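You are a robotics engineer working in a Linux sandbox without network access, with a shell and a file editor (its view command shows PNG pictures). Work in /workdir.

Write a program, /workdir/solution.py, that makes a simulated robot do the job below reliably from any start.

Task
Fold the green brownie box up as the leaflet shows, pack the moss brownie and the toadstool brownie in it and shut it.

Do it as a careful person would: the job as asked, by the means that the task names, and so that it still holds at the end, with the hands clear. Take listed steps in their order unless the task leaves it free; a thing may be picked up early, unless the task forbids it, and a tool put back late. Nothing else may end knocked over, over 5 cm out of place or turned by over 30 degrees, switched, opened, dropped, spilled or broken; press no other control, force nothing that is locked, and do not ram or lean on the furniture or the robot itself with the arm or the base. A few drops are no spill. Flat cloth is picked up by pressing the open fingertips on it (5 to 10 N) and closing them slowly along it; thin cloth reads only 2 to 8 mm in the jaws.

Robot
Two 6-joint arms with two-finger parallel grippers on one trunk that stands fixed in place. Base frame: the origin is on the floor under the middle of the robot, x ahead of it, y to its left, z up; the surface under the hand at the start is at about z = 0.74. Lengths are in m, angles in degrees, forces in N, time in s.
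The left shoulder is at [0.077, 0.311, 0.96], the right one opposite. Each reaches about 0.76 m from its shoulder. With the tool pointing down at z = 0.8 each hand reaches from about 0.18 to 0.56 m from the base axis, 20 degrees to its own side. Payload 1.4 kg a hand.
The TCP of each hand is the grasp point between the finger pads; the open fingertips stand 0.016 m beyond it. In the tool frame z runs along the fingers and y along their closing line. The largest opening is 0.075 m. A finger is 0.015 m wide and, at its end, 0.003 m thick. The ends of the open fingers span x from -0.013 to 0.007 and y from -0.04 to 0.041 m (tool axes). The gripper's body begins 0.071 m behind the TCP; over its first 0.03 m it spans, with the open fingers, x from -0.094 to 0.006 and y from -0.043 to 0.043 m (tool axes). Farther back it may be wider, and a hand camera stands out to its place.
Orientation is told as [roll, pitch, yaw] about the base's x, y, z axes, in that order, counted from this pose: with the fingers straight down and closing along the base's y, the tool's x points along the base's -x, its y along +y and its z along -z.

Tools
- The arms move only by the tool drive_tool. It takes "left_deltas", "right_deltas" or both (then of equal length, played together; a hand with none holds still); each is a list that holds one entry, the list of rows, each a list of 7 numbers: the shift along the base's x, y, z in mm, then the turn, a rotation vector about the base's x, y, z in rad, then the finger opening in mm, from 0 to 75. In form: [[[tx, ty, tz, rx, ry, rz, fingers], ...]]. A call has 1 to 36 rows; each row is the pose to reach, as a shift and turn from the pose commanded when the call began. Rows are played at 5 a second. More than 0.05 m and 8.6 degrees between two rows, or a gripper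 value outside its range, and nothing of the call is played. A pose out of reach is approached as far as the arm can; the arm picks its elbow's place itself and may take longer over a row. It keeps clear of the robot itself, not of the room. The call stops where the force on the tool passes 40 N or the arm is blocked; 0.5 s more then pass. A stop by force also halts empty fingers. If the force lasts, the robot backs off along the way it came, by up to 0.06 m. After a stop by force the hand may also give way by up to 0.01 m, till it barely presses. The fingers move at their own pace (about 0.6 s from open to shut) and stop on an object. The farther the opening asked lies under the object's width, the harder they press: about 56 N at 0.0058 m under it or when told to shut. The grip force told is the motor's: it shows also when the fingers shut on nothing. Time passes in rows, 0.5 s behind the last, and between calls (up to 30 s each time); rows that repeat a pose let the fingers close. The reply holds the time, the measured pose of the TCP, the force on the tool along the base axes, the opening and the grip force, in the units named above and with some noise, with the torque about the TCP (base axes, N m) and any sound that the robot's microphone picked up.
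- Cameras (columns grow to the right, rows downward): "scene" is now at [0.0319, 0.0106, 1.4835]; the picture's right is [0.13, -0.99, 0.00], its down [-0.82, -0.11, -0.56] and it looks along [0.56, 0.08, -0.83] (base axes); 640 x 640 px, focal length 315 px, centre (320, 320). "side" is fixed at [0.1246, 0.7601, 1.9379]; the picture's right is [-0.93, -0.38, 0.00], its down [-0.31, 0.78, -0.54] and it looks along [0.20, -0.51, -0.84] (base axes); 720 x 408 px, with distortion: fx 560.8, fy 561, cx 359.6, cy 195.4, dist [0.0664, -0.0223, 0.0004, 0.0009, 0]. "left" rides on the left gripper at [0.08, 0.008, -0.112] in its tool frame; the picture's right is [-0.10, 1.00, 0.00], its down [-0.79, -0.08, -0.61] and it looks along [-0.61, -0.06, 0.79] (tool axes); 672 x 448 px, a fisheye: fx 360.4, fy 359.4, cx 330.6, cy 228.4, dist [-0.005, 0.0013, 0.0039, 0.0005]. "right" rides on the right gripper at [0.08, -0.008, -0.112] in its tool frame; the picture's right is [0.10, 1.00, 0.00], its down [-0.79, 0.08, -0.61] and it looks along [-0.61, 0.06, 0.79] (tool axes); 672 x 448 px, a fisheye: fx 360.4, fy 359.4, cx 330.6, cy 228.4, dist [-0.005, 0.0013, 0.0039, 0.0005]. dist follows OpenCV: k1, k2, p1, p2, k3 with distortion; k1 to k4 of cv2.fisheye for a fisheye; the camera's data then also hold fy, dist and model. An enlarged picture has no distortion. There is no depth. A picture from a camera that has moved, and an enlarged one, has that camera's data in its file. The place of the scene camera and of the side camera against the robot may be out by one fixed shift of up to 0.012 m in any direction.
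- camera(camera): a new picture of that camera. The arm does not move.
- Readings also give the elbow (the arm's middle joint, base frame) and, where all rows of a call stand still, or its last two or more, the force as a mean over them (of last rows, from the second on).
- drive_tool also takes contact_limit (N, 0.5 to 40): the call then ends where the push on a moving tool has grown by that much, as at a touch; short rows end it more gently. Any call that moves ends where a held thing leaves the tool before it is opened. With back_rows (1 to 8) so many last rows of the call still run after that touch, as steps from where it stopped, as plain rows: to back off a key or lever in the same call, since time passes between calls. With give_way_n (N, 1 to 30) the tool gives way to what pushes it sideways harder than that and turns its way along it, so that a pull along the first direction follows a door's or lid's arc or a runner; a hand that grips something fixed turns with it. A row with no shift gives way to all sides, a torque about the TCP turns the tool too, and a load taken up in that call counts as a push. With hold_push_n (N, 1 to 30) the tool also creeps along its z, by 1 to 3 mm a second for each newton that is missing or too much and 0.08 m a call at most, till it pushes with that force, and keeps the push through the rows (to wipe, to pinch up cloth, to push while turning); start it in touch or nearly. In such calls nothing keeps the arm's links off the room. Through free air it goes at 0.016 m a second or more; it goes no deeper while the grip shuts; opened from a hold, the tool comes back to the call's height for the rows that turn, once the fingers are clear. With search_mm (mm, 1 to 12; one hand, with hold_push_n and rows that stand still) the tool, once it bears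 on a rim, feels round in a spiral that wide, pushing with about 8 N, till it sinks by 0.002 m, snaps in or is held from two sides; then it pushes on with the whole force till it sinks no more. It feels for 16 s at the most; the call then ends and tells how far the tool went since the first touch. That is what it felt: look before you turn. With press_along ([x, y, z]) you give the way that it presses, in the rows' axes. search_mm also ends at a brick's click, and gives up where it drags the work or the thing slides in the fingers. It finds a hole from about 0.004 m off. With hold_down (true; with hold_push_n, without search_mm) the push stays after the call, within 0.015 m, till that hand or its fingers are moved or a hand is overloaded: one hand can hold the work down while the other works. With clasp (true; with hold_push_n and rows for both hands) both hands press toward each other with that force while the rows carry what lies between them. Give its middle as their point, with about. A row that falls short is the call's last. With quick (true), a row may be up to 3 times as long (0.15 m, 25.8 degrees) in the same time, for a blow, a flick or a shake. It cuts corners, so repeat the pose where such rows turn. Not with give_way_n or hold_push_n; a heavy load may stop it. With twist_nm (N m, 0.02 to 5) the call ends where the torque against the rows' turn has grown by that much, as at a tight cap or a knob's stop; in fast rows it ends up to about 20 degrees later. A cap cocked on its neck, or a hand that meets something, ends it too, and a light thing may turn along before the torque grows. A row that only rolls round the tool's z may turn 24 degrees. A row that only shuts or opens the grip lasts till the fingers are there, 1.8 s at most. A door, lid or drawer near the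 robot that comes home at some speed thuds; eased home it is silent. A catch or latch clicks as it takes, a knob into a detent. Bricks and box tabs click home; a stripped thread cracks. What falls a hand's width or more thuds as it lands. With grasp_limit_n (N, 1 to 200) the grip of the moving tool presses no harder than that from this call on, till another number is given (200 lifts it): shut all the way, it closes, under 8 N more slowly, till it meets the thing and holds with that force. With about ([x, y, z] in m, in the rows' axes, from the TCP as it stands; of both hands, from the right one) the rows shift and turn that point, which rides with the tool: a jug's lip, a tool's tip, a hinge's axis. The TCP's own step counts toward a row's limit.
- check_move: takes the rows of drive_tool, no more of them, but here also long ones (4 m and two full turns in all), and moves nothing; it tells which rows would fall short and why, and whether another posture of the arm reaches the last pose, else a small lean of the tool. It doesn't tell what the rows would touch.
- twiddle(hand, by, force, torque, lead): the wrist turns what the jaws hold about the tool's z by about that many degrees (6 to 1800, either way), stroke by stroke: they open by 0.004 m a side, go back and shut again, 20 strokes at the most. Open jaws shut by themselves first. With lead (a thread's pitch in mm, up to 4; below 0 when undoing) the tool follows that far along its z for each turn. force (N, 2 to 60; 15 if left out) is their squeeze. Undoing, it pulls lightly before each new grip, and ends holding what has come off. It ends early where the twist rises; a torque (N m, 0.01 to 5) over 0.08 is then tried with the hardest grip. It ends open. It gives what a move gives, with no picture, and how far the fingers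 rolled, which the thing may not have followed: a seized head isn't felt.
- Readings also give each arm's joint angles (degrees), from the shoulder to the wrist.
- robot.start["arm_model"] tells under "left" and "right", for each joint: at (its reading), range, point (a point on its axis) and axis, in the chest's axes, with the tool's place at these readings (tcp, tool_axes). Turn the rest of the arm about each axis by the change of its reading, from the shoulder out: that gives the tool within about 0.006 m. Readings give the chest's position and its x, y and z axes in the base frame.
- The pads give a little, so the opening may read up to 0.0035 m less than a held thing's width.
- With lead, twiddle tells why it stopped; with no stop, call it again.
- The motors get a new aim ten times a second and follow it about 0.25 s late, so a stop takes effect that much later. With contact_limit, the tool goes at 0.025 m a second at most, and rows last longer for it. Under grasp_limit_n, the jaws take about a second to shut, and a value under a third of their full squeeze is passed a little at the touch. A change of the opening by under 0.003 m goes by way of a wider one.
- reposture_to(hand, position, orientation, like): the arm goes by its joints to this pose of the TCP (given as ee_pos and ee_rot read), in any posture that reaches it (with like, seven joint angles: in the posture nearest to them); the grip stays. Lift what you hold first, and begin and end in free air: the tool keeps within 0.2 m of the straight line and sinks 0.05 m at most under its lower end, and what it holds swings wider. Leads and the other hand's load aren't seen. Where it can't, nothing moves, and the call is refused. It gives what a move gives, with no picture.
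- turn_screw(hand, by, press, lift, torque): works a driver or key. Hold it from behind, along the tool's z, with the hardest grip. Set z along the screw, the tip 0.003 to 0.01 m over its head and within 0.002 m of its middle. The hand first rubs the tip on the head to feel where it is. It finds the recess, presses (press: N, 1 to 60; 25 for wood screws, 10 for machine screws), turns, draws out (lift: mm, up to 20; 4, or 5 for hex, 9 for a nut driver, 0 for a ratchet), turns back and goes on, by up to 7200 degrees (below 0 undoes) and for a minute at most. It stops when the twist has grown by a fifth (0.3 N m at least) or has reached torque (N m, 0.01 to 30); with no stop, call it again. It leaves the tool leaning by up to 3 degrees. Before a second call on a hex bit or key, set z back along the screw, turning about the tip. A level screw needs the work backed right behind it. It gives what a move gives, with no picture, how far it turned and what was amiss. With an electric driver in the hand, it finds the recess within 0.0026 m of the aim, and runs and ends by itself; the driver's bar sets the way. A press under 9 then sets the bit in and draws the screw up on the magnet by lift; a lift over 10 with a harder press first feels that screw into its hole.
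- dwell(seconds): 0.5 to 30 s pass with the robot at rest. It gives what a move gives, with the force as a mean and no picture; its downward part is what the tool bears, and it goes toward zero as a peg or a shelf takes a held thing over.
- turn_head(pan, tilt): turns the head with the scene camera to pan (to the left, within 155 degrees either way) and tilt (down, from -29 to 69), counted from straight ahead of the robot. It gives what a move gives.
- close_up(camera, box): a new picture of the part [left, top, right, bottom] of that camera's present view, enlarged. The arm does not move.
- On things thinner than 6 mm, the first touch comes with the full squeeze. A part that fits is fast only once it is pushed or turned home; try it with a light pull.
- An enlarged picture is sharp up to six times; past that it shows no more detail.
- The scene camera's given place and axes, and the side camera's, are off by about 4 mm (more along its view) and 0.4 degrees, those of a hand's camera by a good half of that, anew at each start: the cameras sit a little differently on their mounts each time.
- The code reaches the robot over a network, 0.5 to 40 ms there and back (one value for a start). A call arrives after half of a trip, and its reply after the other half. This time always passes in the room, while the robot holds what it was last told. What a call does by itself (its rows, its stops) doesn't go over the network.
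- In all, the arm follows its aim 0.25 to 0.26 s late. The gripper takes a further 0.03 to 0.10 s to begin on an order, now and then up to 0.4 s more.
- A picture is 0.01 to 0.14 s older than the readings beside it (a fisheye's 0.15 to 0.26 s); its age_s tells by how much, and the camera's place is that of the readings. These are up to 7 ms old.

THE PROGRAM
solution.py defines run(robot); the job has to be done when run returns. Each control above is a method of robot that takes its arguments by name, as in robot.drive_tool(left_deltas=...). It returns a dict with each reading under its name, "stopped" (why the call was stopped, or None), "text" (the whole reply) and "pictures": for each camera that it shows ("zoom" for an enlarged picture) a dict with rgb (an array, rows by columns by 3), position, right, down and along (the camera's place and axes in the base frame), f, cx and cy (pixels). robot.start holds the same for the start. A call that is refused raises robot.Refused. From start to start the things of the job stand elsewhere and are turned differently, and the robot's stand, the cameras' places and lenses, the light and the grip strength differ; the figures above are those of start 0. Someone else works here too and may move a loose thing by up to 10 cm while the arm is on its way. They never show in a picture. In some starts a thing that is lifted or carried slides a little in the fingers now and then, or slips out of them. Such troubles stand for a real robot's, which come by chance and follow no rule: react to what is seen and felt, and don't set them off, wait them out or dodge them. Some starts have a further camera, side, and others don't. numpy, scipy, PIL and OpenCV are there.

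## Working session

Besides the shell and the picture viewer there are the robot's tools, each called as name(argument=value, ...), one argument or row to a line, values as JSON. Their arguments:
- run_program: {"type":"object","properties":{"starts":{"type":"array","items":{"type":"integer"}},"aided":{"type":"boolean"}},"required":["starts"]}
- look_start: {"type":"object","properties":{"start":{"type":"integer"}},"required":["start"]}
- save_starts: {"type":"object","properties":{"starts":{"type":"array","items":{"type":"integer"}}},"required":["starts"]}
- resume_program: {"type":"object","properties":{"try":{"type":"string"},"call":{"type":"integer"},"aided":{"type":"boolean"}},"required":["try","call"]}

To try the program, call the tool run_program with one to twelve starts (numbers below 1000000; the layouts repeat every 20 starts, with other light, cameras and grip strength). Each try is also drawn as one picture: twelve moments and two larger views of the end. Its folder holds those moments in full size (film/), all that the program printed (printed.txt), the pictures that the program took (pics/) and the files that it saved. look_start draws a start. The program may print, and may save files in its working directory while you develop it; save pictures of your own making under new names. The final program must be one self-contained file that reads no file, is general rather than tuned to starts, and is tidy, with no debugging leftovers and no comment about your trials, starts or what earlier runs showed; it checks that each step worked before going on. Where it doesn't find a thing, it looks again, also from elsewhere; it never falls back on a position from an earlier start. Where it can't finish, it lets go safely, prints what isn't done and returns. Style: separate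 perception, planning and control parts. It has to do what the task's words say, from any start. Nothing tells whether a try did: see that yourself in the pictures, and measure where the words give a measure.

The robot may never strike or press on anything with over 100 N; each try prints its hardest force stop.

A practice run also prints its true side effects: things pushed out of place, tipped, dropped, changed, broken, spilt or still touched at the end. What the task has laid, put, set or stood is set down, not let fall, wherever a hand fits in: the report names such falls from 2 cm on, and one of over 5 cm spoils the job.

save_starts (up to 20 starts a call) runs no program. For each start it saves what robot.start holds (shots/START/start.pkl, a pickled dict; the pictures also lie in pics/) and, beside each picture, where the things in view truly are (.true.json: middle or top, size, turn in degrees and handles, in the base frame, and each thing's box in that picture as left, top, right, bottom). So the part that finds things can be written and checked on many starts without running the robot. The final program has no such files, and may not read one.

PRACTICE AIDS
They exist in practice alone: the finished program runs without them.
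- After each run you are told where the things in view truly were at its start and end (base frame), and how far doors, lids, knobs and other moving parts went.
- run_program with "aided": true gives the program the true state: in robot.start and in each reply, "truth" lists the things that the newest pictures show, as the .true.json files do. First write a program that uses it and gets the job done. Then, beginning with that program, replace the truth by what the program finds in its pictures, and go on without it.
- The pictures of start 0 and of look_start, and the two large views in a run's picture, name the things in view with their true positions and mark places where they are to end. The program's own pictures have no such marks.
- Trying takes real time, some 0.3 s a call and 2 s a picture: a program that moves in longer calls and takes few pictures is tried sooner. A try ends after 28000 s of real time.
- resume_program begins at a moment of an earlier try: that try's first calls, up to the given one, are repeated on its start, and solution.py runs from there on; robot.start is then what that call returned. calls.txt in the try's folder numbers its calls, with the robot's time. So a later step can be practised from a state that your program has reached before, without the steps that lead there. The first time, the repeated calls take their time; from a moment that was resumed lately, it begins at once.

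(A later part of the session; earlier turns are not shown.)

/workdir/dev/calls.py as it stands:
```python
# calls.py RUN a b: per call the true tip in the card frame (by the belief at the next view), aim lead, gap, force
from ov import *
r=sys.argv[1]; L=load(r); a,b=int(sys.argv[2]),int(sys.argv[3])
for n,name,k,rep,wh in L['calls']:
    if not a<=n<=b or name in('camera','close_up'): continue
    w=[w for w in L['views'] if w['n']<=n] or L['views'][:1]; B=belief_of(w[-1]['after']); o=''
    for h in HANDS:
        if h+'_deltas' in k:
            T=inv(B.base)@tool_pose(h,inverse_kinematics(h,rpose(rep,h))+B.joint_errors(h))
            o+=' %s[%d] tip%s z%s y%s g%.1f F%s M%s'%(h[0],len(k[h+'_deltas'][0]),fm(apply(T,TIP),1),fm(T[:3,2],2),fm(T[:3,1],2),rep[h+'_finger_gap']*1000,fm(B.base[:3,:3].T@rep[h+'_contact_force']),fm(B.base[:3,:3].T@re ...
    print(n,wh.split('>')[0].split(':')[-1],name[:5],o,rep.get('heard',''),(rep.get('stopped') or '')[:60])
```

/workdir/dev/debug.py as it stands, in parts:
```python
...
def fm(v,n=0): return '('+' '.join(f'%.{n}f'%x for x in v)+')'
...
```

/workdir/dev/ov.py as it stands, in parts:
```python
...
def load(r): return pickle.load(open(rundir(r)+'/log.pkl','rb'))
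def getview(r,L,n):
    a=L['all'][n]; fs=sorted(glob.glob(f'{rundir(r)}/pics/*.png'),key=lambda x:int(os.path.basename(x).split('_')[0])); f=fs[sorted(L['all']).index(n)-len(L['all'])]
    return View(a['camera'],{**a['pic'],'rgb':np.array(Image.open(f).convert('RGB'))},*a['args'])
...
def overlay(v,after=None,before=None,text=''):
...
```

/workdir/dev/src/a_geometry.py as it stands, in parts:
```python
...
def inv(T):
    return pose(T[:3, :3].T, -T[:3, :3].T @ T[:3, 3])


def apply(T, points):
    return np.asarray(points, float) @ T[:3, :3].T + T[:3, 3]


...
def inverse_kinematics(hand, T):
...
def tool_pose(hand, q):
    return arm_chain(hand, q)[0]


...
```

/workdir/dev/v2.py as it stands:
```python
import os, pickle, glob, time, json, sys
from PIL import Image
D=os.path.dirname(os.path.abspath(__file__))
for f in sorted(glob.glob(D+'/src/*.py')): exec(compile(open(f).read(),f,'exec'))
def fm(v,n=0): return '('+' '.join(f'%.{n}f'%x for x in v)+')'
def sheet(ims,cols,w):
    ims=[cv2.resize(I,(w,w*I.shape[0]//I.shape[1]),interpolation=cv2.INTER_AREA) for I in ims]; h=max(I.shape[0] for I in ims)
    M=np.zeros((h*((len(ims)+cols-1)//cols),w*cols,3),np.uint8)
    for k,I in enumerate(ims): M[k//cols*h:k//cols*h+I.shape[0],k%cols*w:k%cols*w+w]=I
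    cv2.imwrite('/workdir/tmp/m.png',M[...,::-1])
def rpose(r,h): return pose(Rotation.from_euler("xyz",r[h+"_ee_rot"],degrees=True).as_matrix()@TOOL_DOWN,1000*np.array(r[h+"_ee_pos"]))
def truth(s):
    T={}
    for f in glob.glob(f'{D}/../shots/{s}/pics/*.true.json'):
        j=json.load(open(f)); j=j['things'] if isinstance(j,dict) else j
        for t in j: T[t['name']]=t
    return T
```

View /workdir/tmp/m.png

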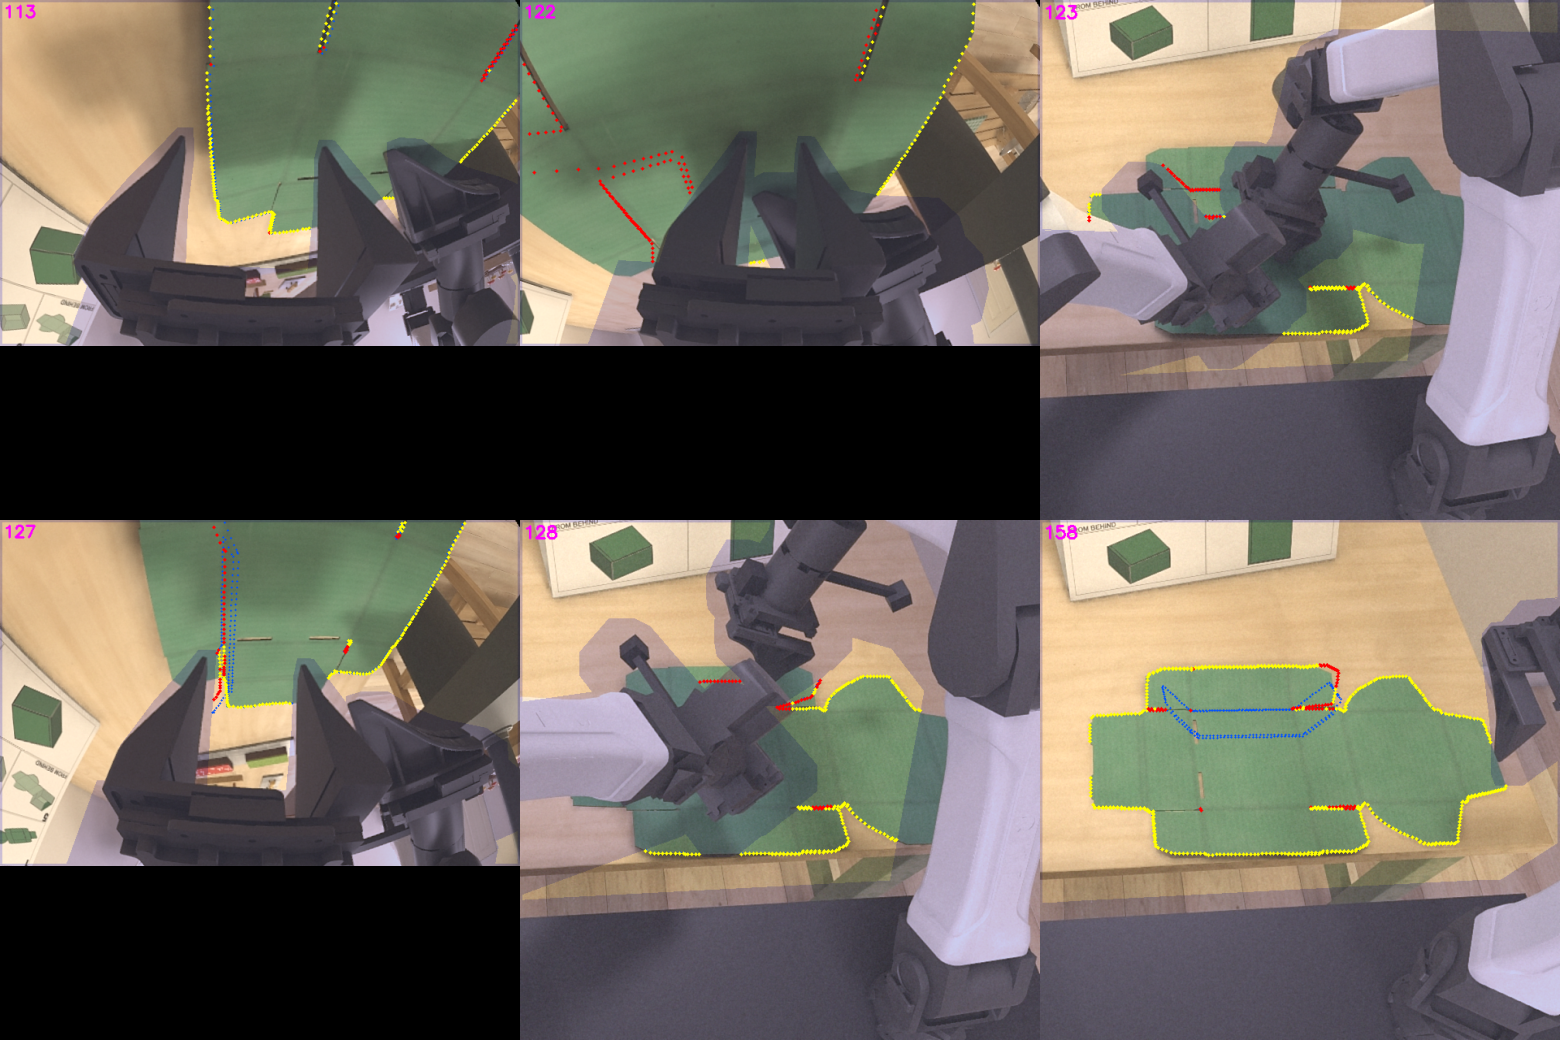

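```bash
cd /workdir/dev; python3 ov.py 052_start4 417,423,426,437 4 400 raw; sed -n '/^20[3-9] /,/^230 /p' ../runs/052_start4/log.txt | cut -c1-200 | head -30; python3 calls.py 052_start4 211 226 | cut -c1-200
```

```text
203 360s   stopped stopped in row 5 (left hand): the held thing left the tool; the commanded pose is now the measured one
204 361s look roll_wall:1379 l g28 F(-0 6 5) r g2 F(1 -1 11)
207 362s  #206 L ok 110*0.91 (404 -120)-5 mv2 err(-13 -3 0)-0.7 t0/0 T=89~8/97 I=66~10/47
207 362s  #207 S ok 76*0.91 (405 -119)-5 mv1 err(-12 -2 0)-0.7 t0/0 T=89~8/97 I=66~10/47
210 367s   jaws right 2.2->24.1 (24,None)
211 368s =>  F=91 T=89 I=66 ns=91 nfe=90 nbe=91 fs=90 ffe=90 fbe=88
211 368s == click its tabs home
212 372s look click_wall:1428 
215 373s  #214 L ok 173*0.92 (397 -116)-4 mv9 err(-11 -2 0)+0.1 t0/0 T=91~7/96 I=66~10/56
215 373s  #215 S ok 315*0.97 (397 -116)-4 mv0 err(-11 -2 1)+0.0 t0/0 T=91~7/96 I=66~10/56
217 380s   jaws left 33.5->8.6 (0,200)
220 384s   jaws left 8.6->8.6 (0,20)
221 385s   jaws left 8.6->8.6 (0,8)
225 391s look click_wall:1443 
228 393s  #227 L NO 271*0.22 (397 -116)-4 mv0 err(5 -18 -44)+0.0 t0/10 F=90~0/87 T=80~10/66 I=98~10/80
228 393s  #228 S NO 310*0.47 (397 -116)-4 mv0 err(5 -18 -44)+0.0 t0/10 F=90~0/87 T=80~10/66 I=98~10/80
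230 393s  #230 S NO 296*0.49 (402 -101)-8 mv0 err(10 -3 -44)-4.0 t0/10 F=90~0/87 T=80~10/66 I=98~10/80
211 1383 drive  r[4] tip(-72.2 -72.3 98.9) z(-0.01 0.58 -0.81) y(-1.00 0.00 0.01) g24.1 F(-1 1 -4) M(-0.09 -0.05 -0.08)  
212 1424 drive  r[18] tip(-110.7 -339.5 177.4) z(-0.02 0.01 -1.00) y(-0.09 1.00 0.01) g74.9 F(-5 4 -2) M(0.04 -0.11 0.07)  
213 1428 dwell   
216 1429 drive  l[11] tip(-5.2 65.7 19.6) z(0.33 -0.02 -0.94) y(0.01 1.00 -0.02) g33.5 F(5 -6 0) M(0.03 0.04 0.12)  
217 1431 drive  l[3] tip(-2.9 60.5 21.6) z(0.33 -0.05 -0.94) y(0.01 1.00 -0.05) g8.6 F(3 -3 -1) M(0.02 0.12 0.09)  
218 1432 drive  l[5] tip(-6.1 60.8 19.9) z(0.33 -0.04 -0.94) y(0.01 1.00 -0.04) g8.6 F(-6 8 2) M(-0.01 -0.02 -0.09)  
219 1433 drive  l[5] tip(-8.0 60.1 17.7) z(0.32 -0.05 -0.95) y(0.01 1.00 -0.04) g8.6 F(2 -1 15) M(0.17 0.26 -0.08)  
220 1435 drive  l[4] tip(-8.0 60.1 17.7) z(0.32 -0.05 -0.95) y(0.01 1.00 -0.04) g8.6 F(2 0 15) M(0.17 0.23 -0.06)  
221 1435 drive  l[4] tip(-7.9 60.0 17.7) z(0.32 -0.05 -0.95) y(0.01 1.00 -0.04) g8.6 F(2 -0 16) M(0.19 0.23 -0.04)  
222 1437 drive  l[5] tip(-9.9 61.9 14.4) z(0.32 -0.05 -0.95) y(0.01 1.00 -0.05) g8.6 F(1 -1 24) M(0.22 0.10 0.03)  
223 1438 drive  l[4] tip(-5.8 60.2 20.2) z(0.33 -0.06 -0.94) y(0.01 1.00 -0.06) g8.6 F(0 -0 4) M(0.06 -0.12 0.12)  
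224 1439 drive  l[5] tip(-7.4 55.5 20.4) z(0.32 -0.08 -0.94) y(0.02 1.00 -0.08) g30.2 F(2 -2 2) M(0.09 0.07 0.00)  
225 1440 drive  l[4] tip(-11.4 65.3 81.5) z(0.31 -0.03 -0.95) y(0.01 1.00 -0.03) g36.4 F(-0 2 -3) M(-0.10 -0.02 -0.10)  
226 1443 dwell   
```

View /workdir/tmp/m.png

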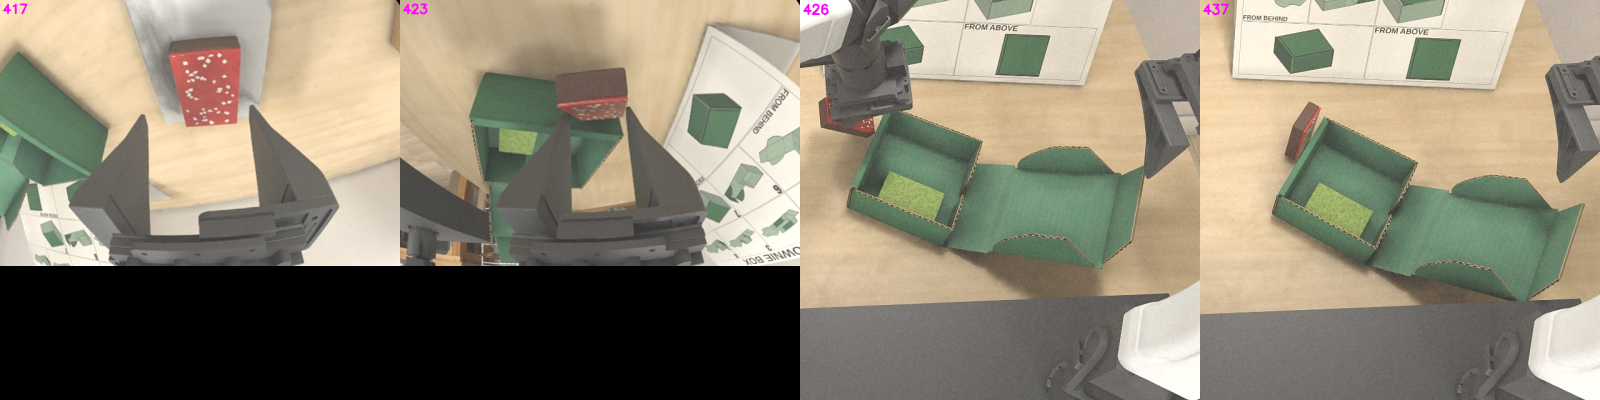

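```bash
cd /workdir/dev; cat > t12.py <<'EOF'
# t12.py RUN..: hand-camera pictures of carried brownies
from ov import *
ims=[]
for r in sys.argv[1:]:
    L=load(r)
    for w in L['views']:
        if 'carry' in w['where'] and w['camera']=='left':
            v=getview(r,L,w['n']); I=overlay(v,text=r[-7:]+' %d'%w['n'])[20:330,170:500]; ims.append(I)
            t=[t for t in w['truth'][2].values() if t['centre'][2]>.77]
            T=tool_pose('left',inverse_kinematics('left',v.tool)+w['after'][0][:6])
            off=(w['after'][2]-w['truth'][0])[:3,3] if w['truth'][0] is not None else 0
            print(r,w['n'],'gap %.1f'%w['args'][1]['left'],[(x['name'][:4],fm(apply(inv(T),np.array(x['centre'])*1000+off)),x['tilt']) for x in t])
sheet(ims,6,260)
EOF
python3 t12.py 051_start13 051_start8 052_start{0,1,6,12,16,4}
```

```text
051_start13 455 gap 40.8 [('moss', '(-17 -1 18)', 6)]
051_start13 486 gap 42.0 [('toad', '(-21 -0 13)', 5)]
051_start8 491 gap 40.0 [('moss', '(-14 1 20)', 2)]
051_start8 523 gap 40.0 [('toad', '(-15 1 18)', 6)]
052_start0 342 gap 39.9 [('moss', '(-14 0 18)', 3)]
052_start0 374 gap 41.3 [('toad', '(-18 0 19)', 5)]
052_start1 441 gap 40.3 [('moss', '(-10 -0 18)', 2)]
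052_start1 473 gap 40.3 [('toad', '(-8 -0 21)', 7)]
052_start6 366 gap 39.8 [('moss', '(-16 -1 16)', 4)]
052_start6 398 gap 42.1 [('toad', '(-15 0 19)', 5)]
052_start12 361 gap 39.5 [('moss', '(-12 -1 22)', 2)]
052_start12 392 gap 41.8 [('toad', '(-13 -2 19)', 6)]
052_start16 353 gap 39.8 [('moss', '(-14 -0 15)', 3)]
052_start16 383 gap 37.9 [('toad', '(-13 1 21)', 10)]
052_start4 393 gap 40.0 [('moss', '(-12 -0 18)', 3)]
052_start4 423 gap 39.6 [('toad', '(95 47 7)', 34)]
052_start4 423 gap 39.6 [('toad', '(3 -0 31)', 34)]
```

View /workdir/tmp/m.png

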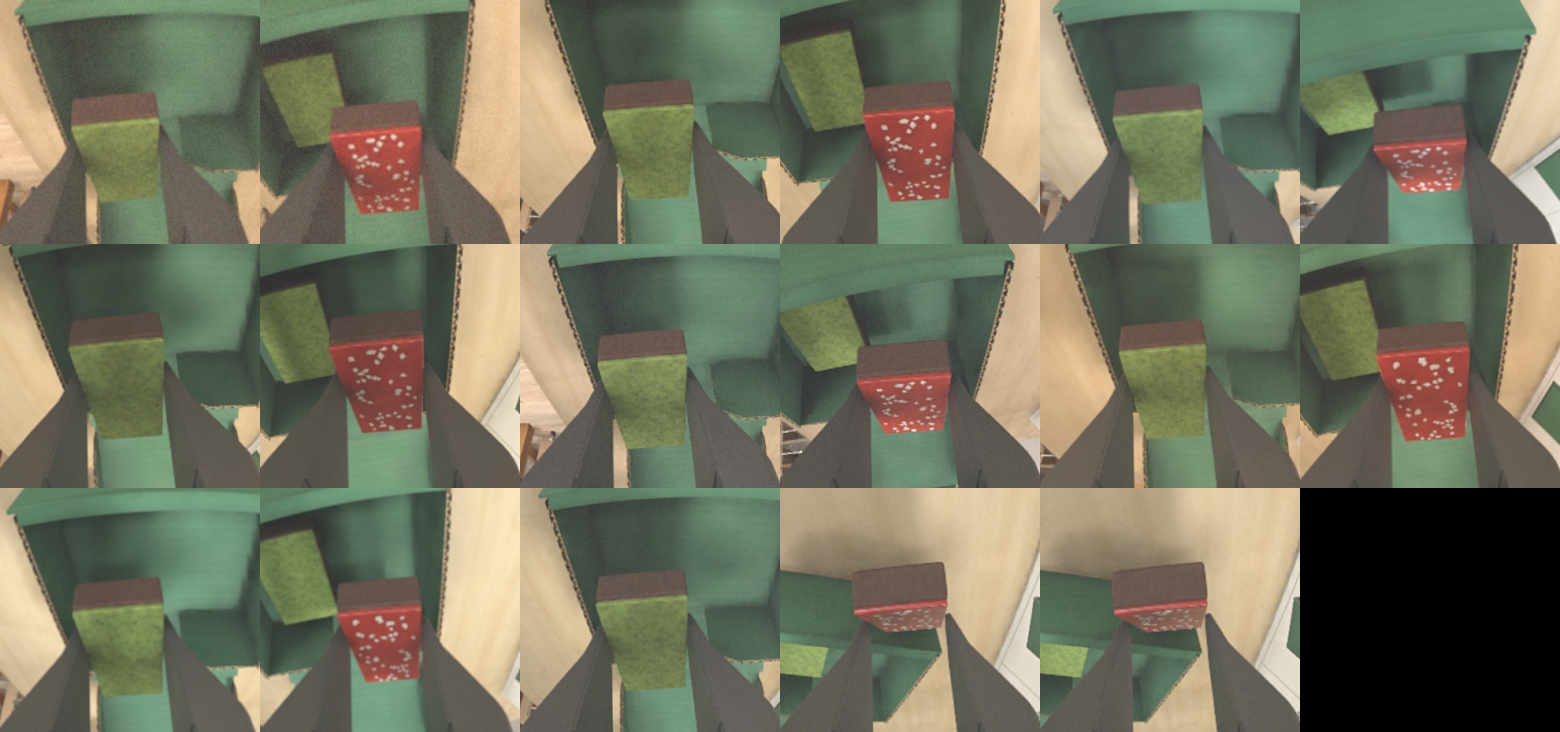

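```bash
cd /workdir/dev; for s in 0 1 6 12 16; do echo "--- $s"; grep -A400 -m1 '== tuck' ../runs/052_start$s/log.txt | grep -v jaws | cut -c1-170 | head -19; done
```

```text
--- 0
385 656s == tuck the lid in
386 661s look tuck_lid:1629>approach:1190 l g12 F(-6 2 4)
388 662s  #388 L ok 277*0.82 (403 -107)-2 mv1 err(2 -3 1)-0.9 t0/0 T=79~5/82 I=98~10/97
392 673s look tuck_lid:1639 
396 674s  #394 S ok 343*0.78 (405 -108)-1 mv2 err(3 -3 1)-1.0 t0/0 T=80~5/82 I=98~10/97 B=91~0/90 l=46~1/46
396 674s  #395 L ok 132*0.92 (405 -108)-1 mv0 err(3 -3 1)-0.9 t0/0 T=80~5/82 I=98~10/97
396 674s  #396 R ok 90*0.84 (404 -107)-1 mv1 err(2 -2 1)-0.8 t0/0 T=80~5/82 I=98~10/97
401 685s look tuck_lid:1652 
404 686s  #403 S NO 276*0.34 (404 -107)-1 mv0 err(-7 -37 -0)+0.2 t0/0 T=80~5/88 I=98~10/92 B=88~3/85 l=73~14/57 f=90~14/58
404 686s  #404 L NO 92*0.02 (404 -107)-1 mv0 err(-7 -37 -0)+0.2 t0/0 T=80~5/88 I=98~10/92 B=88~3/85 l=73~14/57 f=90~14/58
406 686s  #406 S ok 228*0.71 (414 -72)-1 mv5 err(3 -2 -1)-0.4 t0/0 T=80~5/88 I=98~10/92 B=86~1/85 l=97~1/57 f=90~11/58
406 686s  #404 L NO 129*0.44 (414 -72)-1 mv0 err(3 -2 -1)-0.4 t0/0 T=80~5/88 I=98~10/92 l=97~1/57 f=90~11/58
407 692s =>  F=90 T=80 I=98 B=86 l=97 f=90 ns=91 nw=95 nfe=90 nbe=90 fs=91 fw=93 ffe=90 fbe=90
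407 692s end left (-0.0 -0.5 1.3 -2.8 -1.3 -3.6) right (-0.4 -0.3 0.7 -1.0 -0.6 -3.0)
--- 1
484 783s == tuck the lid in
485 788s look tuck_lid:1629>approach:1190 l g11 F(-4 2 3)
487 789s  #487 L ok 256*0.88 (408 -106)-2 mv0 err(-8 0 1)+0.7 t0/0 T=83~4/81 I=103~4/98
491 800s look tuck_lid:1639 
495 801s  #493 S ok 346*0.82 (411 -108)-1 mv4 err(-7 -0 1)+0.1 t0/0 T=83~4/81 I=103~4/98 B=92~0/90 l=53~1/53
495 801s  #494 L ok 155*0.87 (411 -108)-1 mv1 err(-7 0 1)+0.3 t0/0 T=84~4/81 I=102~4/98
495 801s  #495 R ok 96*0.83 (411 -107)-1 mv1 err(-7 1 1)+0.4 t0/0 T=84~4/81 I=102~4/98
499 811s look tuck_lid:1652 
502 812s  #501 S ok 306*0.83 (411 -116)1 mv9 err(-7 1 1)+1.0 t0/0 T=84~4/82 I=102~4/97 B=91~0/90 f=53~1/56
502 812s  #502 L ok 115*0.85 (411 -116)1 mv0 err(-7 1 1)+1.0 t0/0 T=84~4/82 I=102~4/97 f=53~1/56
502 812s !! <run_path>.Stumble: the flap didn't go in ['tuck_lid:1654']
510 829s look recover:1244 
512 830s  #512 S ok 532*0.93 (410 -115)1 mv2 err(-7 0 0)+0.9 t0/0 T=84~4 I=102~4 B=50~1 l=44~1/45 f=57~1/55
512 830s =>  F=90 T=84 I=102 B=50 l=44 f=57 ns=91 nw=94 nfe=90 nbe=91 fs=91 fw=93 ffe=90 fbe=89
512 830s == tuck the lid in
513 836s look tuck_lid:1629>approach:1190 l g0 F(-4 2 5)
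515 837s  #515 L ok 282*0.84 (410 -115)1 mv1 err(-7 0 1)+0.8 t0/0 T=84~4/82 I=102~4/97
519 848s look tuck_lid:1639 
523 849s  #521 S ok 333*0.82 (411 -117)1 mv2 err(-6 -0 1)+0.6 t0/0 T=84~4/82 I=102~4/97 l=60~1/60
--- 6
411 697s == tuck the lid in
412 701s look tuck_lid:1629>approach:1190 l g11 F(-4 3 4)
414 702s  #414 L ok 259*0.86 (405 -102)-2 mv1 err(-10 -6 1)-1.4 t0/0 T=83~5/81 I=103~5/98
418 714s look tuck_lid:1639 
422 715s  #420 S ok 324*0.81 (407 -102)-2 mv2 err(-9 -6 1)-0.9 t0/0 T=84~5/81 I=102~5/98 B=91~0/90 l=51~1/51
422 715s  #421 L ok 177*0.86 (407 -102)-2 mv1 err(-9 -6 1)-0.7 t0/0 T=85~4/81 I=102~4/98
422 715s  #422 R ok 91*0.85 (406 -101)-2 mv1 err(-10 -5 1)-0.6 t0/0 T=84~4/81 I=102~4/98
427 726s look tuck_lid:1652 
430 727s  #429 S ok 266*0.81 (409 -102)-2 mv2 err(-8 -6 0)-0.8 t0/0 T=84~4/81 I=102~4/98 B=91~1/90 l=68~1/68 f=52~1/54
430 727s  #430 L ok 124*0.83 (408 -102)-2 mv0 err(-9 -6 1)-0.8 t0/0 T=85~4/81 I=101~4/98
430 727s !! <run_path>.Stumble: the flap didn't go in ['tuck_lid:1654']
438 744s look recover:1244 
440 745s  #440 S ok 432*0.98 (408 -99)-2 mv4 err(-9 -6 0)-1.0 t0/0 T=85~4 I=101~4 B=47~1 l=37~1/37 f=56~1/56
440 745s =>  F=90 T=85 I=101 B=47 l=37 f=56 ns=89 nw=94 nfe=90 nbe=90 fs=90 fw=93 ffe=90 fbe=90
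440 745s == tuck the lid in
441 752s look tuck_lid:1629>approach:1190 l g0 F(-5 3 4)
443 753s  #443 L ok 286*0.90 (407 -99)-2 mv1 err(-10 -6 0)-1.0 t0/0 T=85~4/81 I=101~4/98
447 764s look tuck_lid:1639 
451 765s  #449 S ok 320*0.81 (408 -100)-2 mv1 err(-9 -6 1)-1.2 t0/0 T=85~4/81 I=101~4/98
--- 12
405 671s == tuck the lid in
406 676s look tuck_lid:1629>approach:1190 l g11 F(-5 2 4)
408 677s  #408 L ok 266*0.83 (403 -107)-1 mv1 err(-4 3 1)+0.4 t0/0 T=81~5/83 I=98~10/96
412 688s look tuck_lid:1639 
416 689s  #414 S ok 336*0.83 (406 -107)0 mv3 err(-3 4 1)+0.3 t0/0 T=81~5/83 I=98~10/96 B=92~0/90 l=53~1/53
416 689s  #415 L ok 140*0.84 (405 -107)1 mv1 err(-4 4 1)+0.5 t0/0 T=82~5/83 I=98~10/96
416 689s  #416 R ok 108*0.75 (405 -106)1 mv1 err(-4 5 1)+0.6 t0/0 T=82~5/83 I=98~10/96
420 699s look tuck_lid:1652 
423 700s  #422 S ok 275*0.84 (406 -115)2 mv9 err(-3 5 1)+0.4 t0/0 T=82~5/84 I=98~10/96 B=91~1/90 l=77~1/76 f=52~1/55
423 700s  #423 L ok 136*0.85 (405 -115)2 mv0 err(-4 5 1)+0.4 t0/0 T=82~5/84 I=98~10/96
423 700s !! <run_path>.Stumble: the flap didn't go in ['tuck_lid:1654']
431 717s look recover:1244 
433 718s  #433 S ok 479*0.90 (405 -114)2 mv1 err(-4 4 0)+0.4 t0/0 T=82~5 I=98~10 B=50~1 l=44~1/45 f=55~1
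433 718s =>  F=90 T=82 I=98 B=50 l=44 f=55 ns=91 nw=94 nfe=90 nbe=91 fs=91 fw=93 ffe=90 fbe=89
433 718s == tuck the lid in
434 723s look tuck_lid:1629>approach:1190 l g11 F(-4 1 4)
436 724s  #436 L ok 365*0.84 (405 -115)2 mv1 err(-4 3 1)+0.4 t0/0 T=82~4/84 I=98~10/96
440 736s look tuck_lid:1639 
444 737s  #442 S ok 317*0.83 (406 -116)2 mv2 err(-3 4 1)+0.2 t0/0 T=83~4/84 I=103~4/96 l=62~1/62
--- 16
396 667s == tuck the lid in
397 672s look tuck_lid:1629>approach:1190 l g0 F(-4 2 4)
399 673s  #399 L ok 269*0.84 (401 -106)-1 mv1 err(-9 -5 1)-1.0 t0/0 T=84~4/82 I=102~4/97
403 684s look tuck_lid:1639 
407 685s  #405 S ok 351*0.83 (403 -107)-0 mv2 err(-8 -5 1)-1.3 t0/0 T=85~4/82 I=101~4/97 B=91~0/90 l=51~1/51
407 685s  #406 L ok 146*0.88 (403 -107)-0 mv1 err(-8 -5 1)-1.1 t0/0 T=86~4/82 I=101~4/97
407 685s  #407 R ok 84*0.87 (402 -106)0 mv1 err(-9 -4 1)-1.0 t0/0 T=85~4/82 I=101~4/97
411 694s look tuck_lid:1652 
414 695s  #413 S ok 295*0.83 (404 -117)2 mv11 err(-8 -4 1)-1.1 t0/0 T=85~4/83 I=101~4/96 B=91~0/90 l=78~1/77 f=52~1/55
414 695s  #414 L ok 153*0.73 (404 -117)2 mv0 err(-8 -4 1)-1.2 t0/0 T=85~4/83 I=101~4/96 f=54~1/55
414 695s !! <run_path>.Stumble: the flap didn't go in ['tuck_lid:1654']
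422 712s look recover:1244 
424 713s  #424 S ok 520*0.94 (403 -115)2 mv2 err(-9 -5 0)-1.2 t0/0 T=86~4 I=100~4 B=50~1 l=44~1/45 f=56~1/55
424 713s =>  F=90 T=86 I=100 B=50 l=44 f=56 ns=91 nw=94 nfe=90 nbe=91 fs=91 fw=93 ffe=90 fbe=90
424 713s == tuck the lid in
425 719s look tuck_lid:1629>approach:1190 l g11 F(-4 3 4)
427 720s  #427 L ok 372*0.87 (403 -116)2 mv0 err(-9 -6 0)-1.2 t0/0 I=101~3/96
431 731s look tuck_lid:1639 
435 732s  #433 S ok 323*0.83 (404 -116)2 mv1 err(-8 -6 1)-1.3 t0/0 T=85~3/83 I=101~3/96 B=86~0/85 l=63~1/63
```

```bash
cd /workdir/dev; python3 calls.py 052_start1 489 499 | cut -c1-150;  python3 calls.py 052_start6 419 427 | cut -c1-150; python3 calls.py 052_start12 413 420 | cut -c1-150; python3 calls.py 052_start0 393 401 | cut -c1-150; python3 ov.py 052_start1 493,494,495,501,502 3 520 raw; cat lid.py | head -70
```

```text
489 1633 drive  r[15] tip(11.5 -168.6 32.0) z(0.16 0.92 -0.35) y(-0.00 0.35 0.94) g29.5 F(0 -1 2) M(-0.09 0.06 0.08)  
490 1634 drive  r[21] tip(12.6 -60.4 69.5) z(0.16 0.73 -0.67) y(0.01 0.68 0.74) g52.6 F(5 -5 -1) M(0.13 -0.02 0.12)  
491 1635 drive  l[6] tip(-4.4 122.7 102.7) z(0.18 -0.94 -0.27) y(0.01 0.28 -0.96) g74.9 F(5 -1 -3) M(0.09 -0.03 0.10)  
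492 1639 dwell   
496 1643 drive  l[4] tip(6.5 77.1 111.9) z(0.19 -0.95 -0.26) y(0.02 0.27 -0.96) g74.9 F(-4 3 4) M(-0.01 0.05 -0.09)  
497 1644 drive  l[19] tip(1.2 62.8 40.4) z(0.19 -0.95 -0.26) y(0.01 0.27 -0.96) g74.9 F(-4 8 9) M(-0.26 0.13 0.05)  
498 1647 drive  r[5] tip(12.6 -64.7 58.7) z(0.17 0.63 -0.76) y(0.01 0.77 0.64) g52.6 F(-2 -3 -2) M(0.02 -0.06 -0.02)  
499 1648 drive  l[4] tip(0.0 106.3 55.2) z(0.19 -0.95 -0.25) y(0.00 0.26 -0.97) g74.9 F(3 -2 -5) M(-0.01 -0.01 0.12)  
419 1639 dwell   
423 1643 drive  l[4] tip(1.2 73.1 119.4) z(0.18 -0.95 -0.25) y(0.03 0.26 -0.97) g75.0 F(-4 3 4) M(0.03 0.08 -0.08)  
424 1644 drive  l[19] tip(11.8 54.5 98.8) z(0.15 -0.98 -0.12) y(0.16 0.14 -0.98) g73.4 F(-8 11 22) M(0.42 0.16 0.13)  
425 1646 drive  l[4] tip(9.5 55.9 96.3) z(0.16 -0.98 -0.12) y(0.18 0.14 -0.97) g73.0 F(-1 7 24) M(0.02 0.19 -0.14)  
426 1647 drive  r[5] tip(15.0 -61.2 61.1) z(0.17 0.66 -0.73) y(0.01 0.74 0.67) g51.7 F(0 -3 -2) M(0.14 -0.04 -0.05)  
427 1648 drive  l[5] tip(6.1 105.0 65.9) z(0.19 -0.95 -0.24) y(0.02 0.25 -0.97) g75.0 F(1 -0 -2) M(0.00 -0.01 0.07)  
413 1639 dwell   
417 1643 drive  l[4] tip(0.3 79.5 107.4) z(0.17 -0.95 -0.27) y(-0.01 0.28 -0.96) g74.6 F(-4 4 5) M(0.05 0.07 -0.11)  
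418 1644 drive  l[19] tip(-2.5 63.3 39.3) z(0.17 -0.95 -0.27) y(-0.00 0.27 -0.96) g74.9 F(-4 8 11) M(-0.26 0.07 0.01)  
419 1647 drive  r[5] tip(12.9 -65.5 56.7) z(0.17 0.63 -0.76) y(0.03 0.77 0.64) g51.8 F(-2 -3 -3) M(0.01 -0.04 0.01)  
420 1648 drive  l[4] tip(-1.1 106.9 50.2) z(0.18 -0.94 -0.28) y(-0.00 0.28 -0.96) g74.6 F(2 -2 -6) M(-0.01 -0.03 0.18)  
393 1639 dwell   
397 1643 drive  l[4] tip(0.0 66.7 121.9) z(0.17 -0.95 -0.27) y(-0.00 0.28 -0.96) g75.0 F(0 1 -4) M(0.01 0.03 -0.08)  
398 1644 drive  l[19] tip(0.6 49.8 100.7) z(0.12 -0.98 -0.12) y(0.13 0.14 -0.98) g73.2 F(-9 10 23) M(0.48 0.19 0.25)  
399 1646 drive  l[4] tip(0.2 51.4 98.7) z(0.13 -0.98 -0.11) y(0.16 0.13 -0.98) g72.5 F(-5 5 25) M(0.34 0.19 0.23)  
400 1647 drive  r[5] tip(13.5 -58.1 65.2) z(0.17 0.66 -0.73) y(0.01 0.74 0.67) g52.4 F(0 -2 -2) M(0.15 -0.12 0.06)  
401 1648 drive  l[5] tip(7.8 93.1 102.6) z(0.15 -0.98 -0.15) y(0.15 0.17 -0.97) g74.4 F(2 -6 6) M(-0.25 -0.01 0.09)  
def wing_pose(B,name,ang,beta=0,r=44,y=-236):
    sx=PANELS[name][1][0]; c,n=np.cos(np.radians(beta)),np.sin(np.radians(beta))
    Z=np.array([-sx*n,c,0]); X=-np.array([sx*c,n,0])
    return panel_poses(B,ang)[name]@at([sx*(67+r),y,1.5],np.c_[X,np.cross(Z,X),Z])
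def flap_pose(B,ang,beta=20,r=28,x=0):
    Z=np.array([np.sin(np.radians(beta)),np.cos(np.radians(beta)),0]); X=-np.array([Z[1],-Z[0],0])
    return panel_poses(B,ang)['flap']@at([x,-266.5-r,1.5],np.c_[X,np.cross(Z,X),Z],(0,0,16))
def tilted(B,t): return B@about([0,73,0],[1,0,0],-t)
def wall_grip(B,ry=-18,z=22,x=-10): return B@at([x,68.3,z],turn([0,1,0],ry)@TOOL_DOWN)
def spot(yaw,t=0,x=400,y=-110): return tilted(pose(turn(UP,yaw),(x,y,740)),t)
def jpath(h,Ts):
    o=[]
    for A,B in zip(Ts,Ts[1:]):
        p,q=inverse_kinematics(h,A),inverse_kinematics(h,B); d,w=apart(A,B); n=int(max(d/35,w/7,abs(p-q).max()/8))+1
        o+=[arm_chain(h,p+(q-p)*u)[0] for u in np.arange(1,n+1)/n]
    return o
def through(s,h,Ts,gap=None): s.a.move(pace=46,spin=8.2,**{h:[Step(T,gap) for T in jpath(h,[s.a.pose(h)]+Ts)]})
def back(d): return shift(0,0,-d)
def slide(s,h,G,f=3):
    a=s.a; T2=G@inv(s.B)@a.pose(h); C=T2; es=[]
    a.move(**{h:[Step(C,push=[0,0,-f])]},pace=15,spin=4)
    for k in range(4):
        P=a.pose(h); e=(T2-P)[:3,3]*[1,1,0]; w=np.degrees(rotvec(T2[:3,:3]@P[:3,:3].T)[2]); es.append(fm([*e[:2],w]))
        if np.linalg.norm(e)<5 and abs(w)<1.5: break
        C=shift(*e)@about(C[:3,3],UP,w)@C; a.move(**{h:[Step(C,push=[0,0,-f],rows=2)]},pace=15)
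    s.look('slid'+''.join(es))
def jaws(B,y,z,elev,way,gap,x=0,ry=0):
    """upper fingertip at (y,z); tool points toward way*y and down by elev; camera toward -x"""
    R=turn([1,0,0],way*(90-elev))@turn([0,1,0],ry)@TOOL_DOWN
    return B@at([x,y,z],R,[0,way*gap/2,16])
def lid_point(bw,l,s=40,off=4.5): return np.array([-71.5,1.5])+63.2*U(180-bw)+s*U(180-bw-l)+off*U(270-bw-l)
RAISE=[(42,0,20,30,22),(42,0,20,30,4.5),(60,8,25,36,4.5),(80,18,30,46,4.5),(90,30,35,52,4),(90,45,41,52,3),(90,59,45,52,2)]
def lid_pusher(B,bw,l,elev,gap,off): return jaws(B,*lid_point(bw,l,40,off),elev,1,gap,25,-10)
def flap_pusher(B,y,z): return jaws(B,y,z,22,-1,50,-15,-10)
def brownie_grip(C,tilt,off=10):
    """C: frame at the brownie's bottom centre, +y toward the camera side"""
    return C@at([0,off,8],turn([1,0,0],-tilt)@turn(UP,-90)@TOOL_DOWN)
LP=((0,-130,100),110)
def take(s,W,tag):
    a=s.a; s.snap('right','before '+tag); s.look('before '+tag,*LP)
    a.move(right=[Step(W()@back(40))]); s.snap('right','before '+tag)
    a.move(right=[Step(W())],pace=15); a.play({'right':[(a.aim['right'],0)]*2},dict(grasp_limit_n=200)); s.snap('right','grasped '+tag); s.look('grasped %.1f'%a.gap('right'),*LP)
def between(seq,step=6): return np.vstack([np.linspace(p,r,int(np.abs(np.subtract(r,p)).max()/step)+2)[1:] for p,r in zip(seq,seq[1:])])
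def lidwork(s,Y=-35):
    a=s.a; s.lidonly=True
    s.go('left',wall_grip(s.B,z=78),36,110); s.snap('left','over wall'); a.move(left=[Step(wall_grip(s.B))]); 
    a.play({'left':[(a.aim['left'],0)]*3},dict(grasp_limit_n=25)); s.look('wall %.1f'%a.gap('left'))
    L=inv(s.B)@a.pose('left'); H=lambda y,t,f=4:Step(spot(y,t)@L,push=[0,0,-f])
    through(s,'right',[wing_pose(spot(Y,45),'far wing',{'back wall':-4,'lid':-2},-3)@back(75)],50)
    a.move(left=[H(-5,0),H(-5,20),H(-12,35),H(-25,45),H(Y,45)],spin=5,free=False); s.snap('scene')
    take(s,lambda:wing_pose(s.Bt,'far wing',s.ang,-3),'far wing')
    def both(seq,name='far wing',beta=-3):
        q=between(seq)
        a.move(left=[H(Y,t) for t,*_ in q],right=[Step(wing_pose(spot(Y,t),name,{'back wall':b,'lid':l,name:d},beta)) for t,b,l,d in q],spin=9,pace=45,free=False)
    both([(45,-4,0,0),(0,60,4,10),(0,101,-11,10)]); a.call('dwell',seconds=6); s.look('raised',*LP); s.snap('right','raised')
    both([(0,101,-11,10),(0,68,4,80),(0,68,4,157)]); s.snap('right','twisted'); a.call('dwell',seconds=12); s.look('157',*LP)
    both([(0,68,4,157),(15,48,2,92)]); a.play({'right':[(a.aim['right'],30)]*2}); F=a.pose('right'); a.move(right=[Step(F@back(50))]); s.snap('right','off'); s.look('off',*LP)
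    N=wing_pose(s.Bt,'near wing',s.ang,8); through(s,'right',[F@back(85),N@back(85),N@back(70)],50)
    take(s,lambda:wing_pose(s.Bt,'near wing',s.ang,8),'near wing'); b,l=s.ang['back wall'],s.ang['lid']
    both([(15,b,l,0),(15,b,l,157)],'near wing',8); s.snap('right','twisted'); a.call('dwell',seconds=12); s.look('157',*LP)
    both([(15,b,l,157),(15,b,l,92)],'near wing',8); a.play({'right':[(a.aim['right'],30)]*2}); F=a.pose('right'); a.move(right=[Step(F@back(50))]); s.snap('right','off'); s.look('off',*LP)
    a.move(right=[Step(F@back(85))]); a.move(left=[H(Y,0),H(-3,0)],spin=5,free=False); s.look('turned',*LP); s.snap('scene')
    through(s,'right',[flap_pose(s.B,s.ang)@back(70)],60)
    take(s,lambda:flap_pose(s.B,s.ang),'flap'); B=s.B.copy(); b,l=s.ang['back wall'],s.ang['lid']
    def fold(seq): a.move(right=[Step(flap_pose(B,{'back wall':b,'lid':l,'flap':f})) for b,l,f in between(seq)],spin=8,free=False)
    fold([(b,l,0),(40,0,100)]); s.snap('right','folded'); a.call('dwell',seconds=6); s.look('folded',*LP)
    fold([(40,0,100),(b,l,56)]); a.play({'right':[(a.aim['right'],30)]*2}); a.move(right=[Step(a.pose('right')@back(50))]); s.snap('right','off'); s.look('off',*LP)
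    a.move(left=[Step(a.pose('left'),rows=3)],free=False); a.play({'left':[(a.aim['left'],30)]*2}); a.move(left=[Step(wall_grip(s.B,z=85))])
def pack(s):
    a=s.a; things={t['name']:t for t in tr(a.call('camera',camera='scene'))}
```

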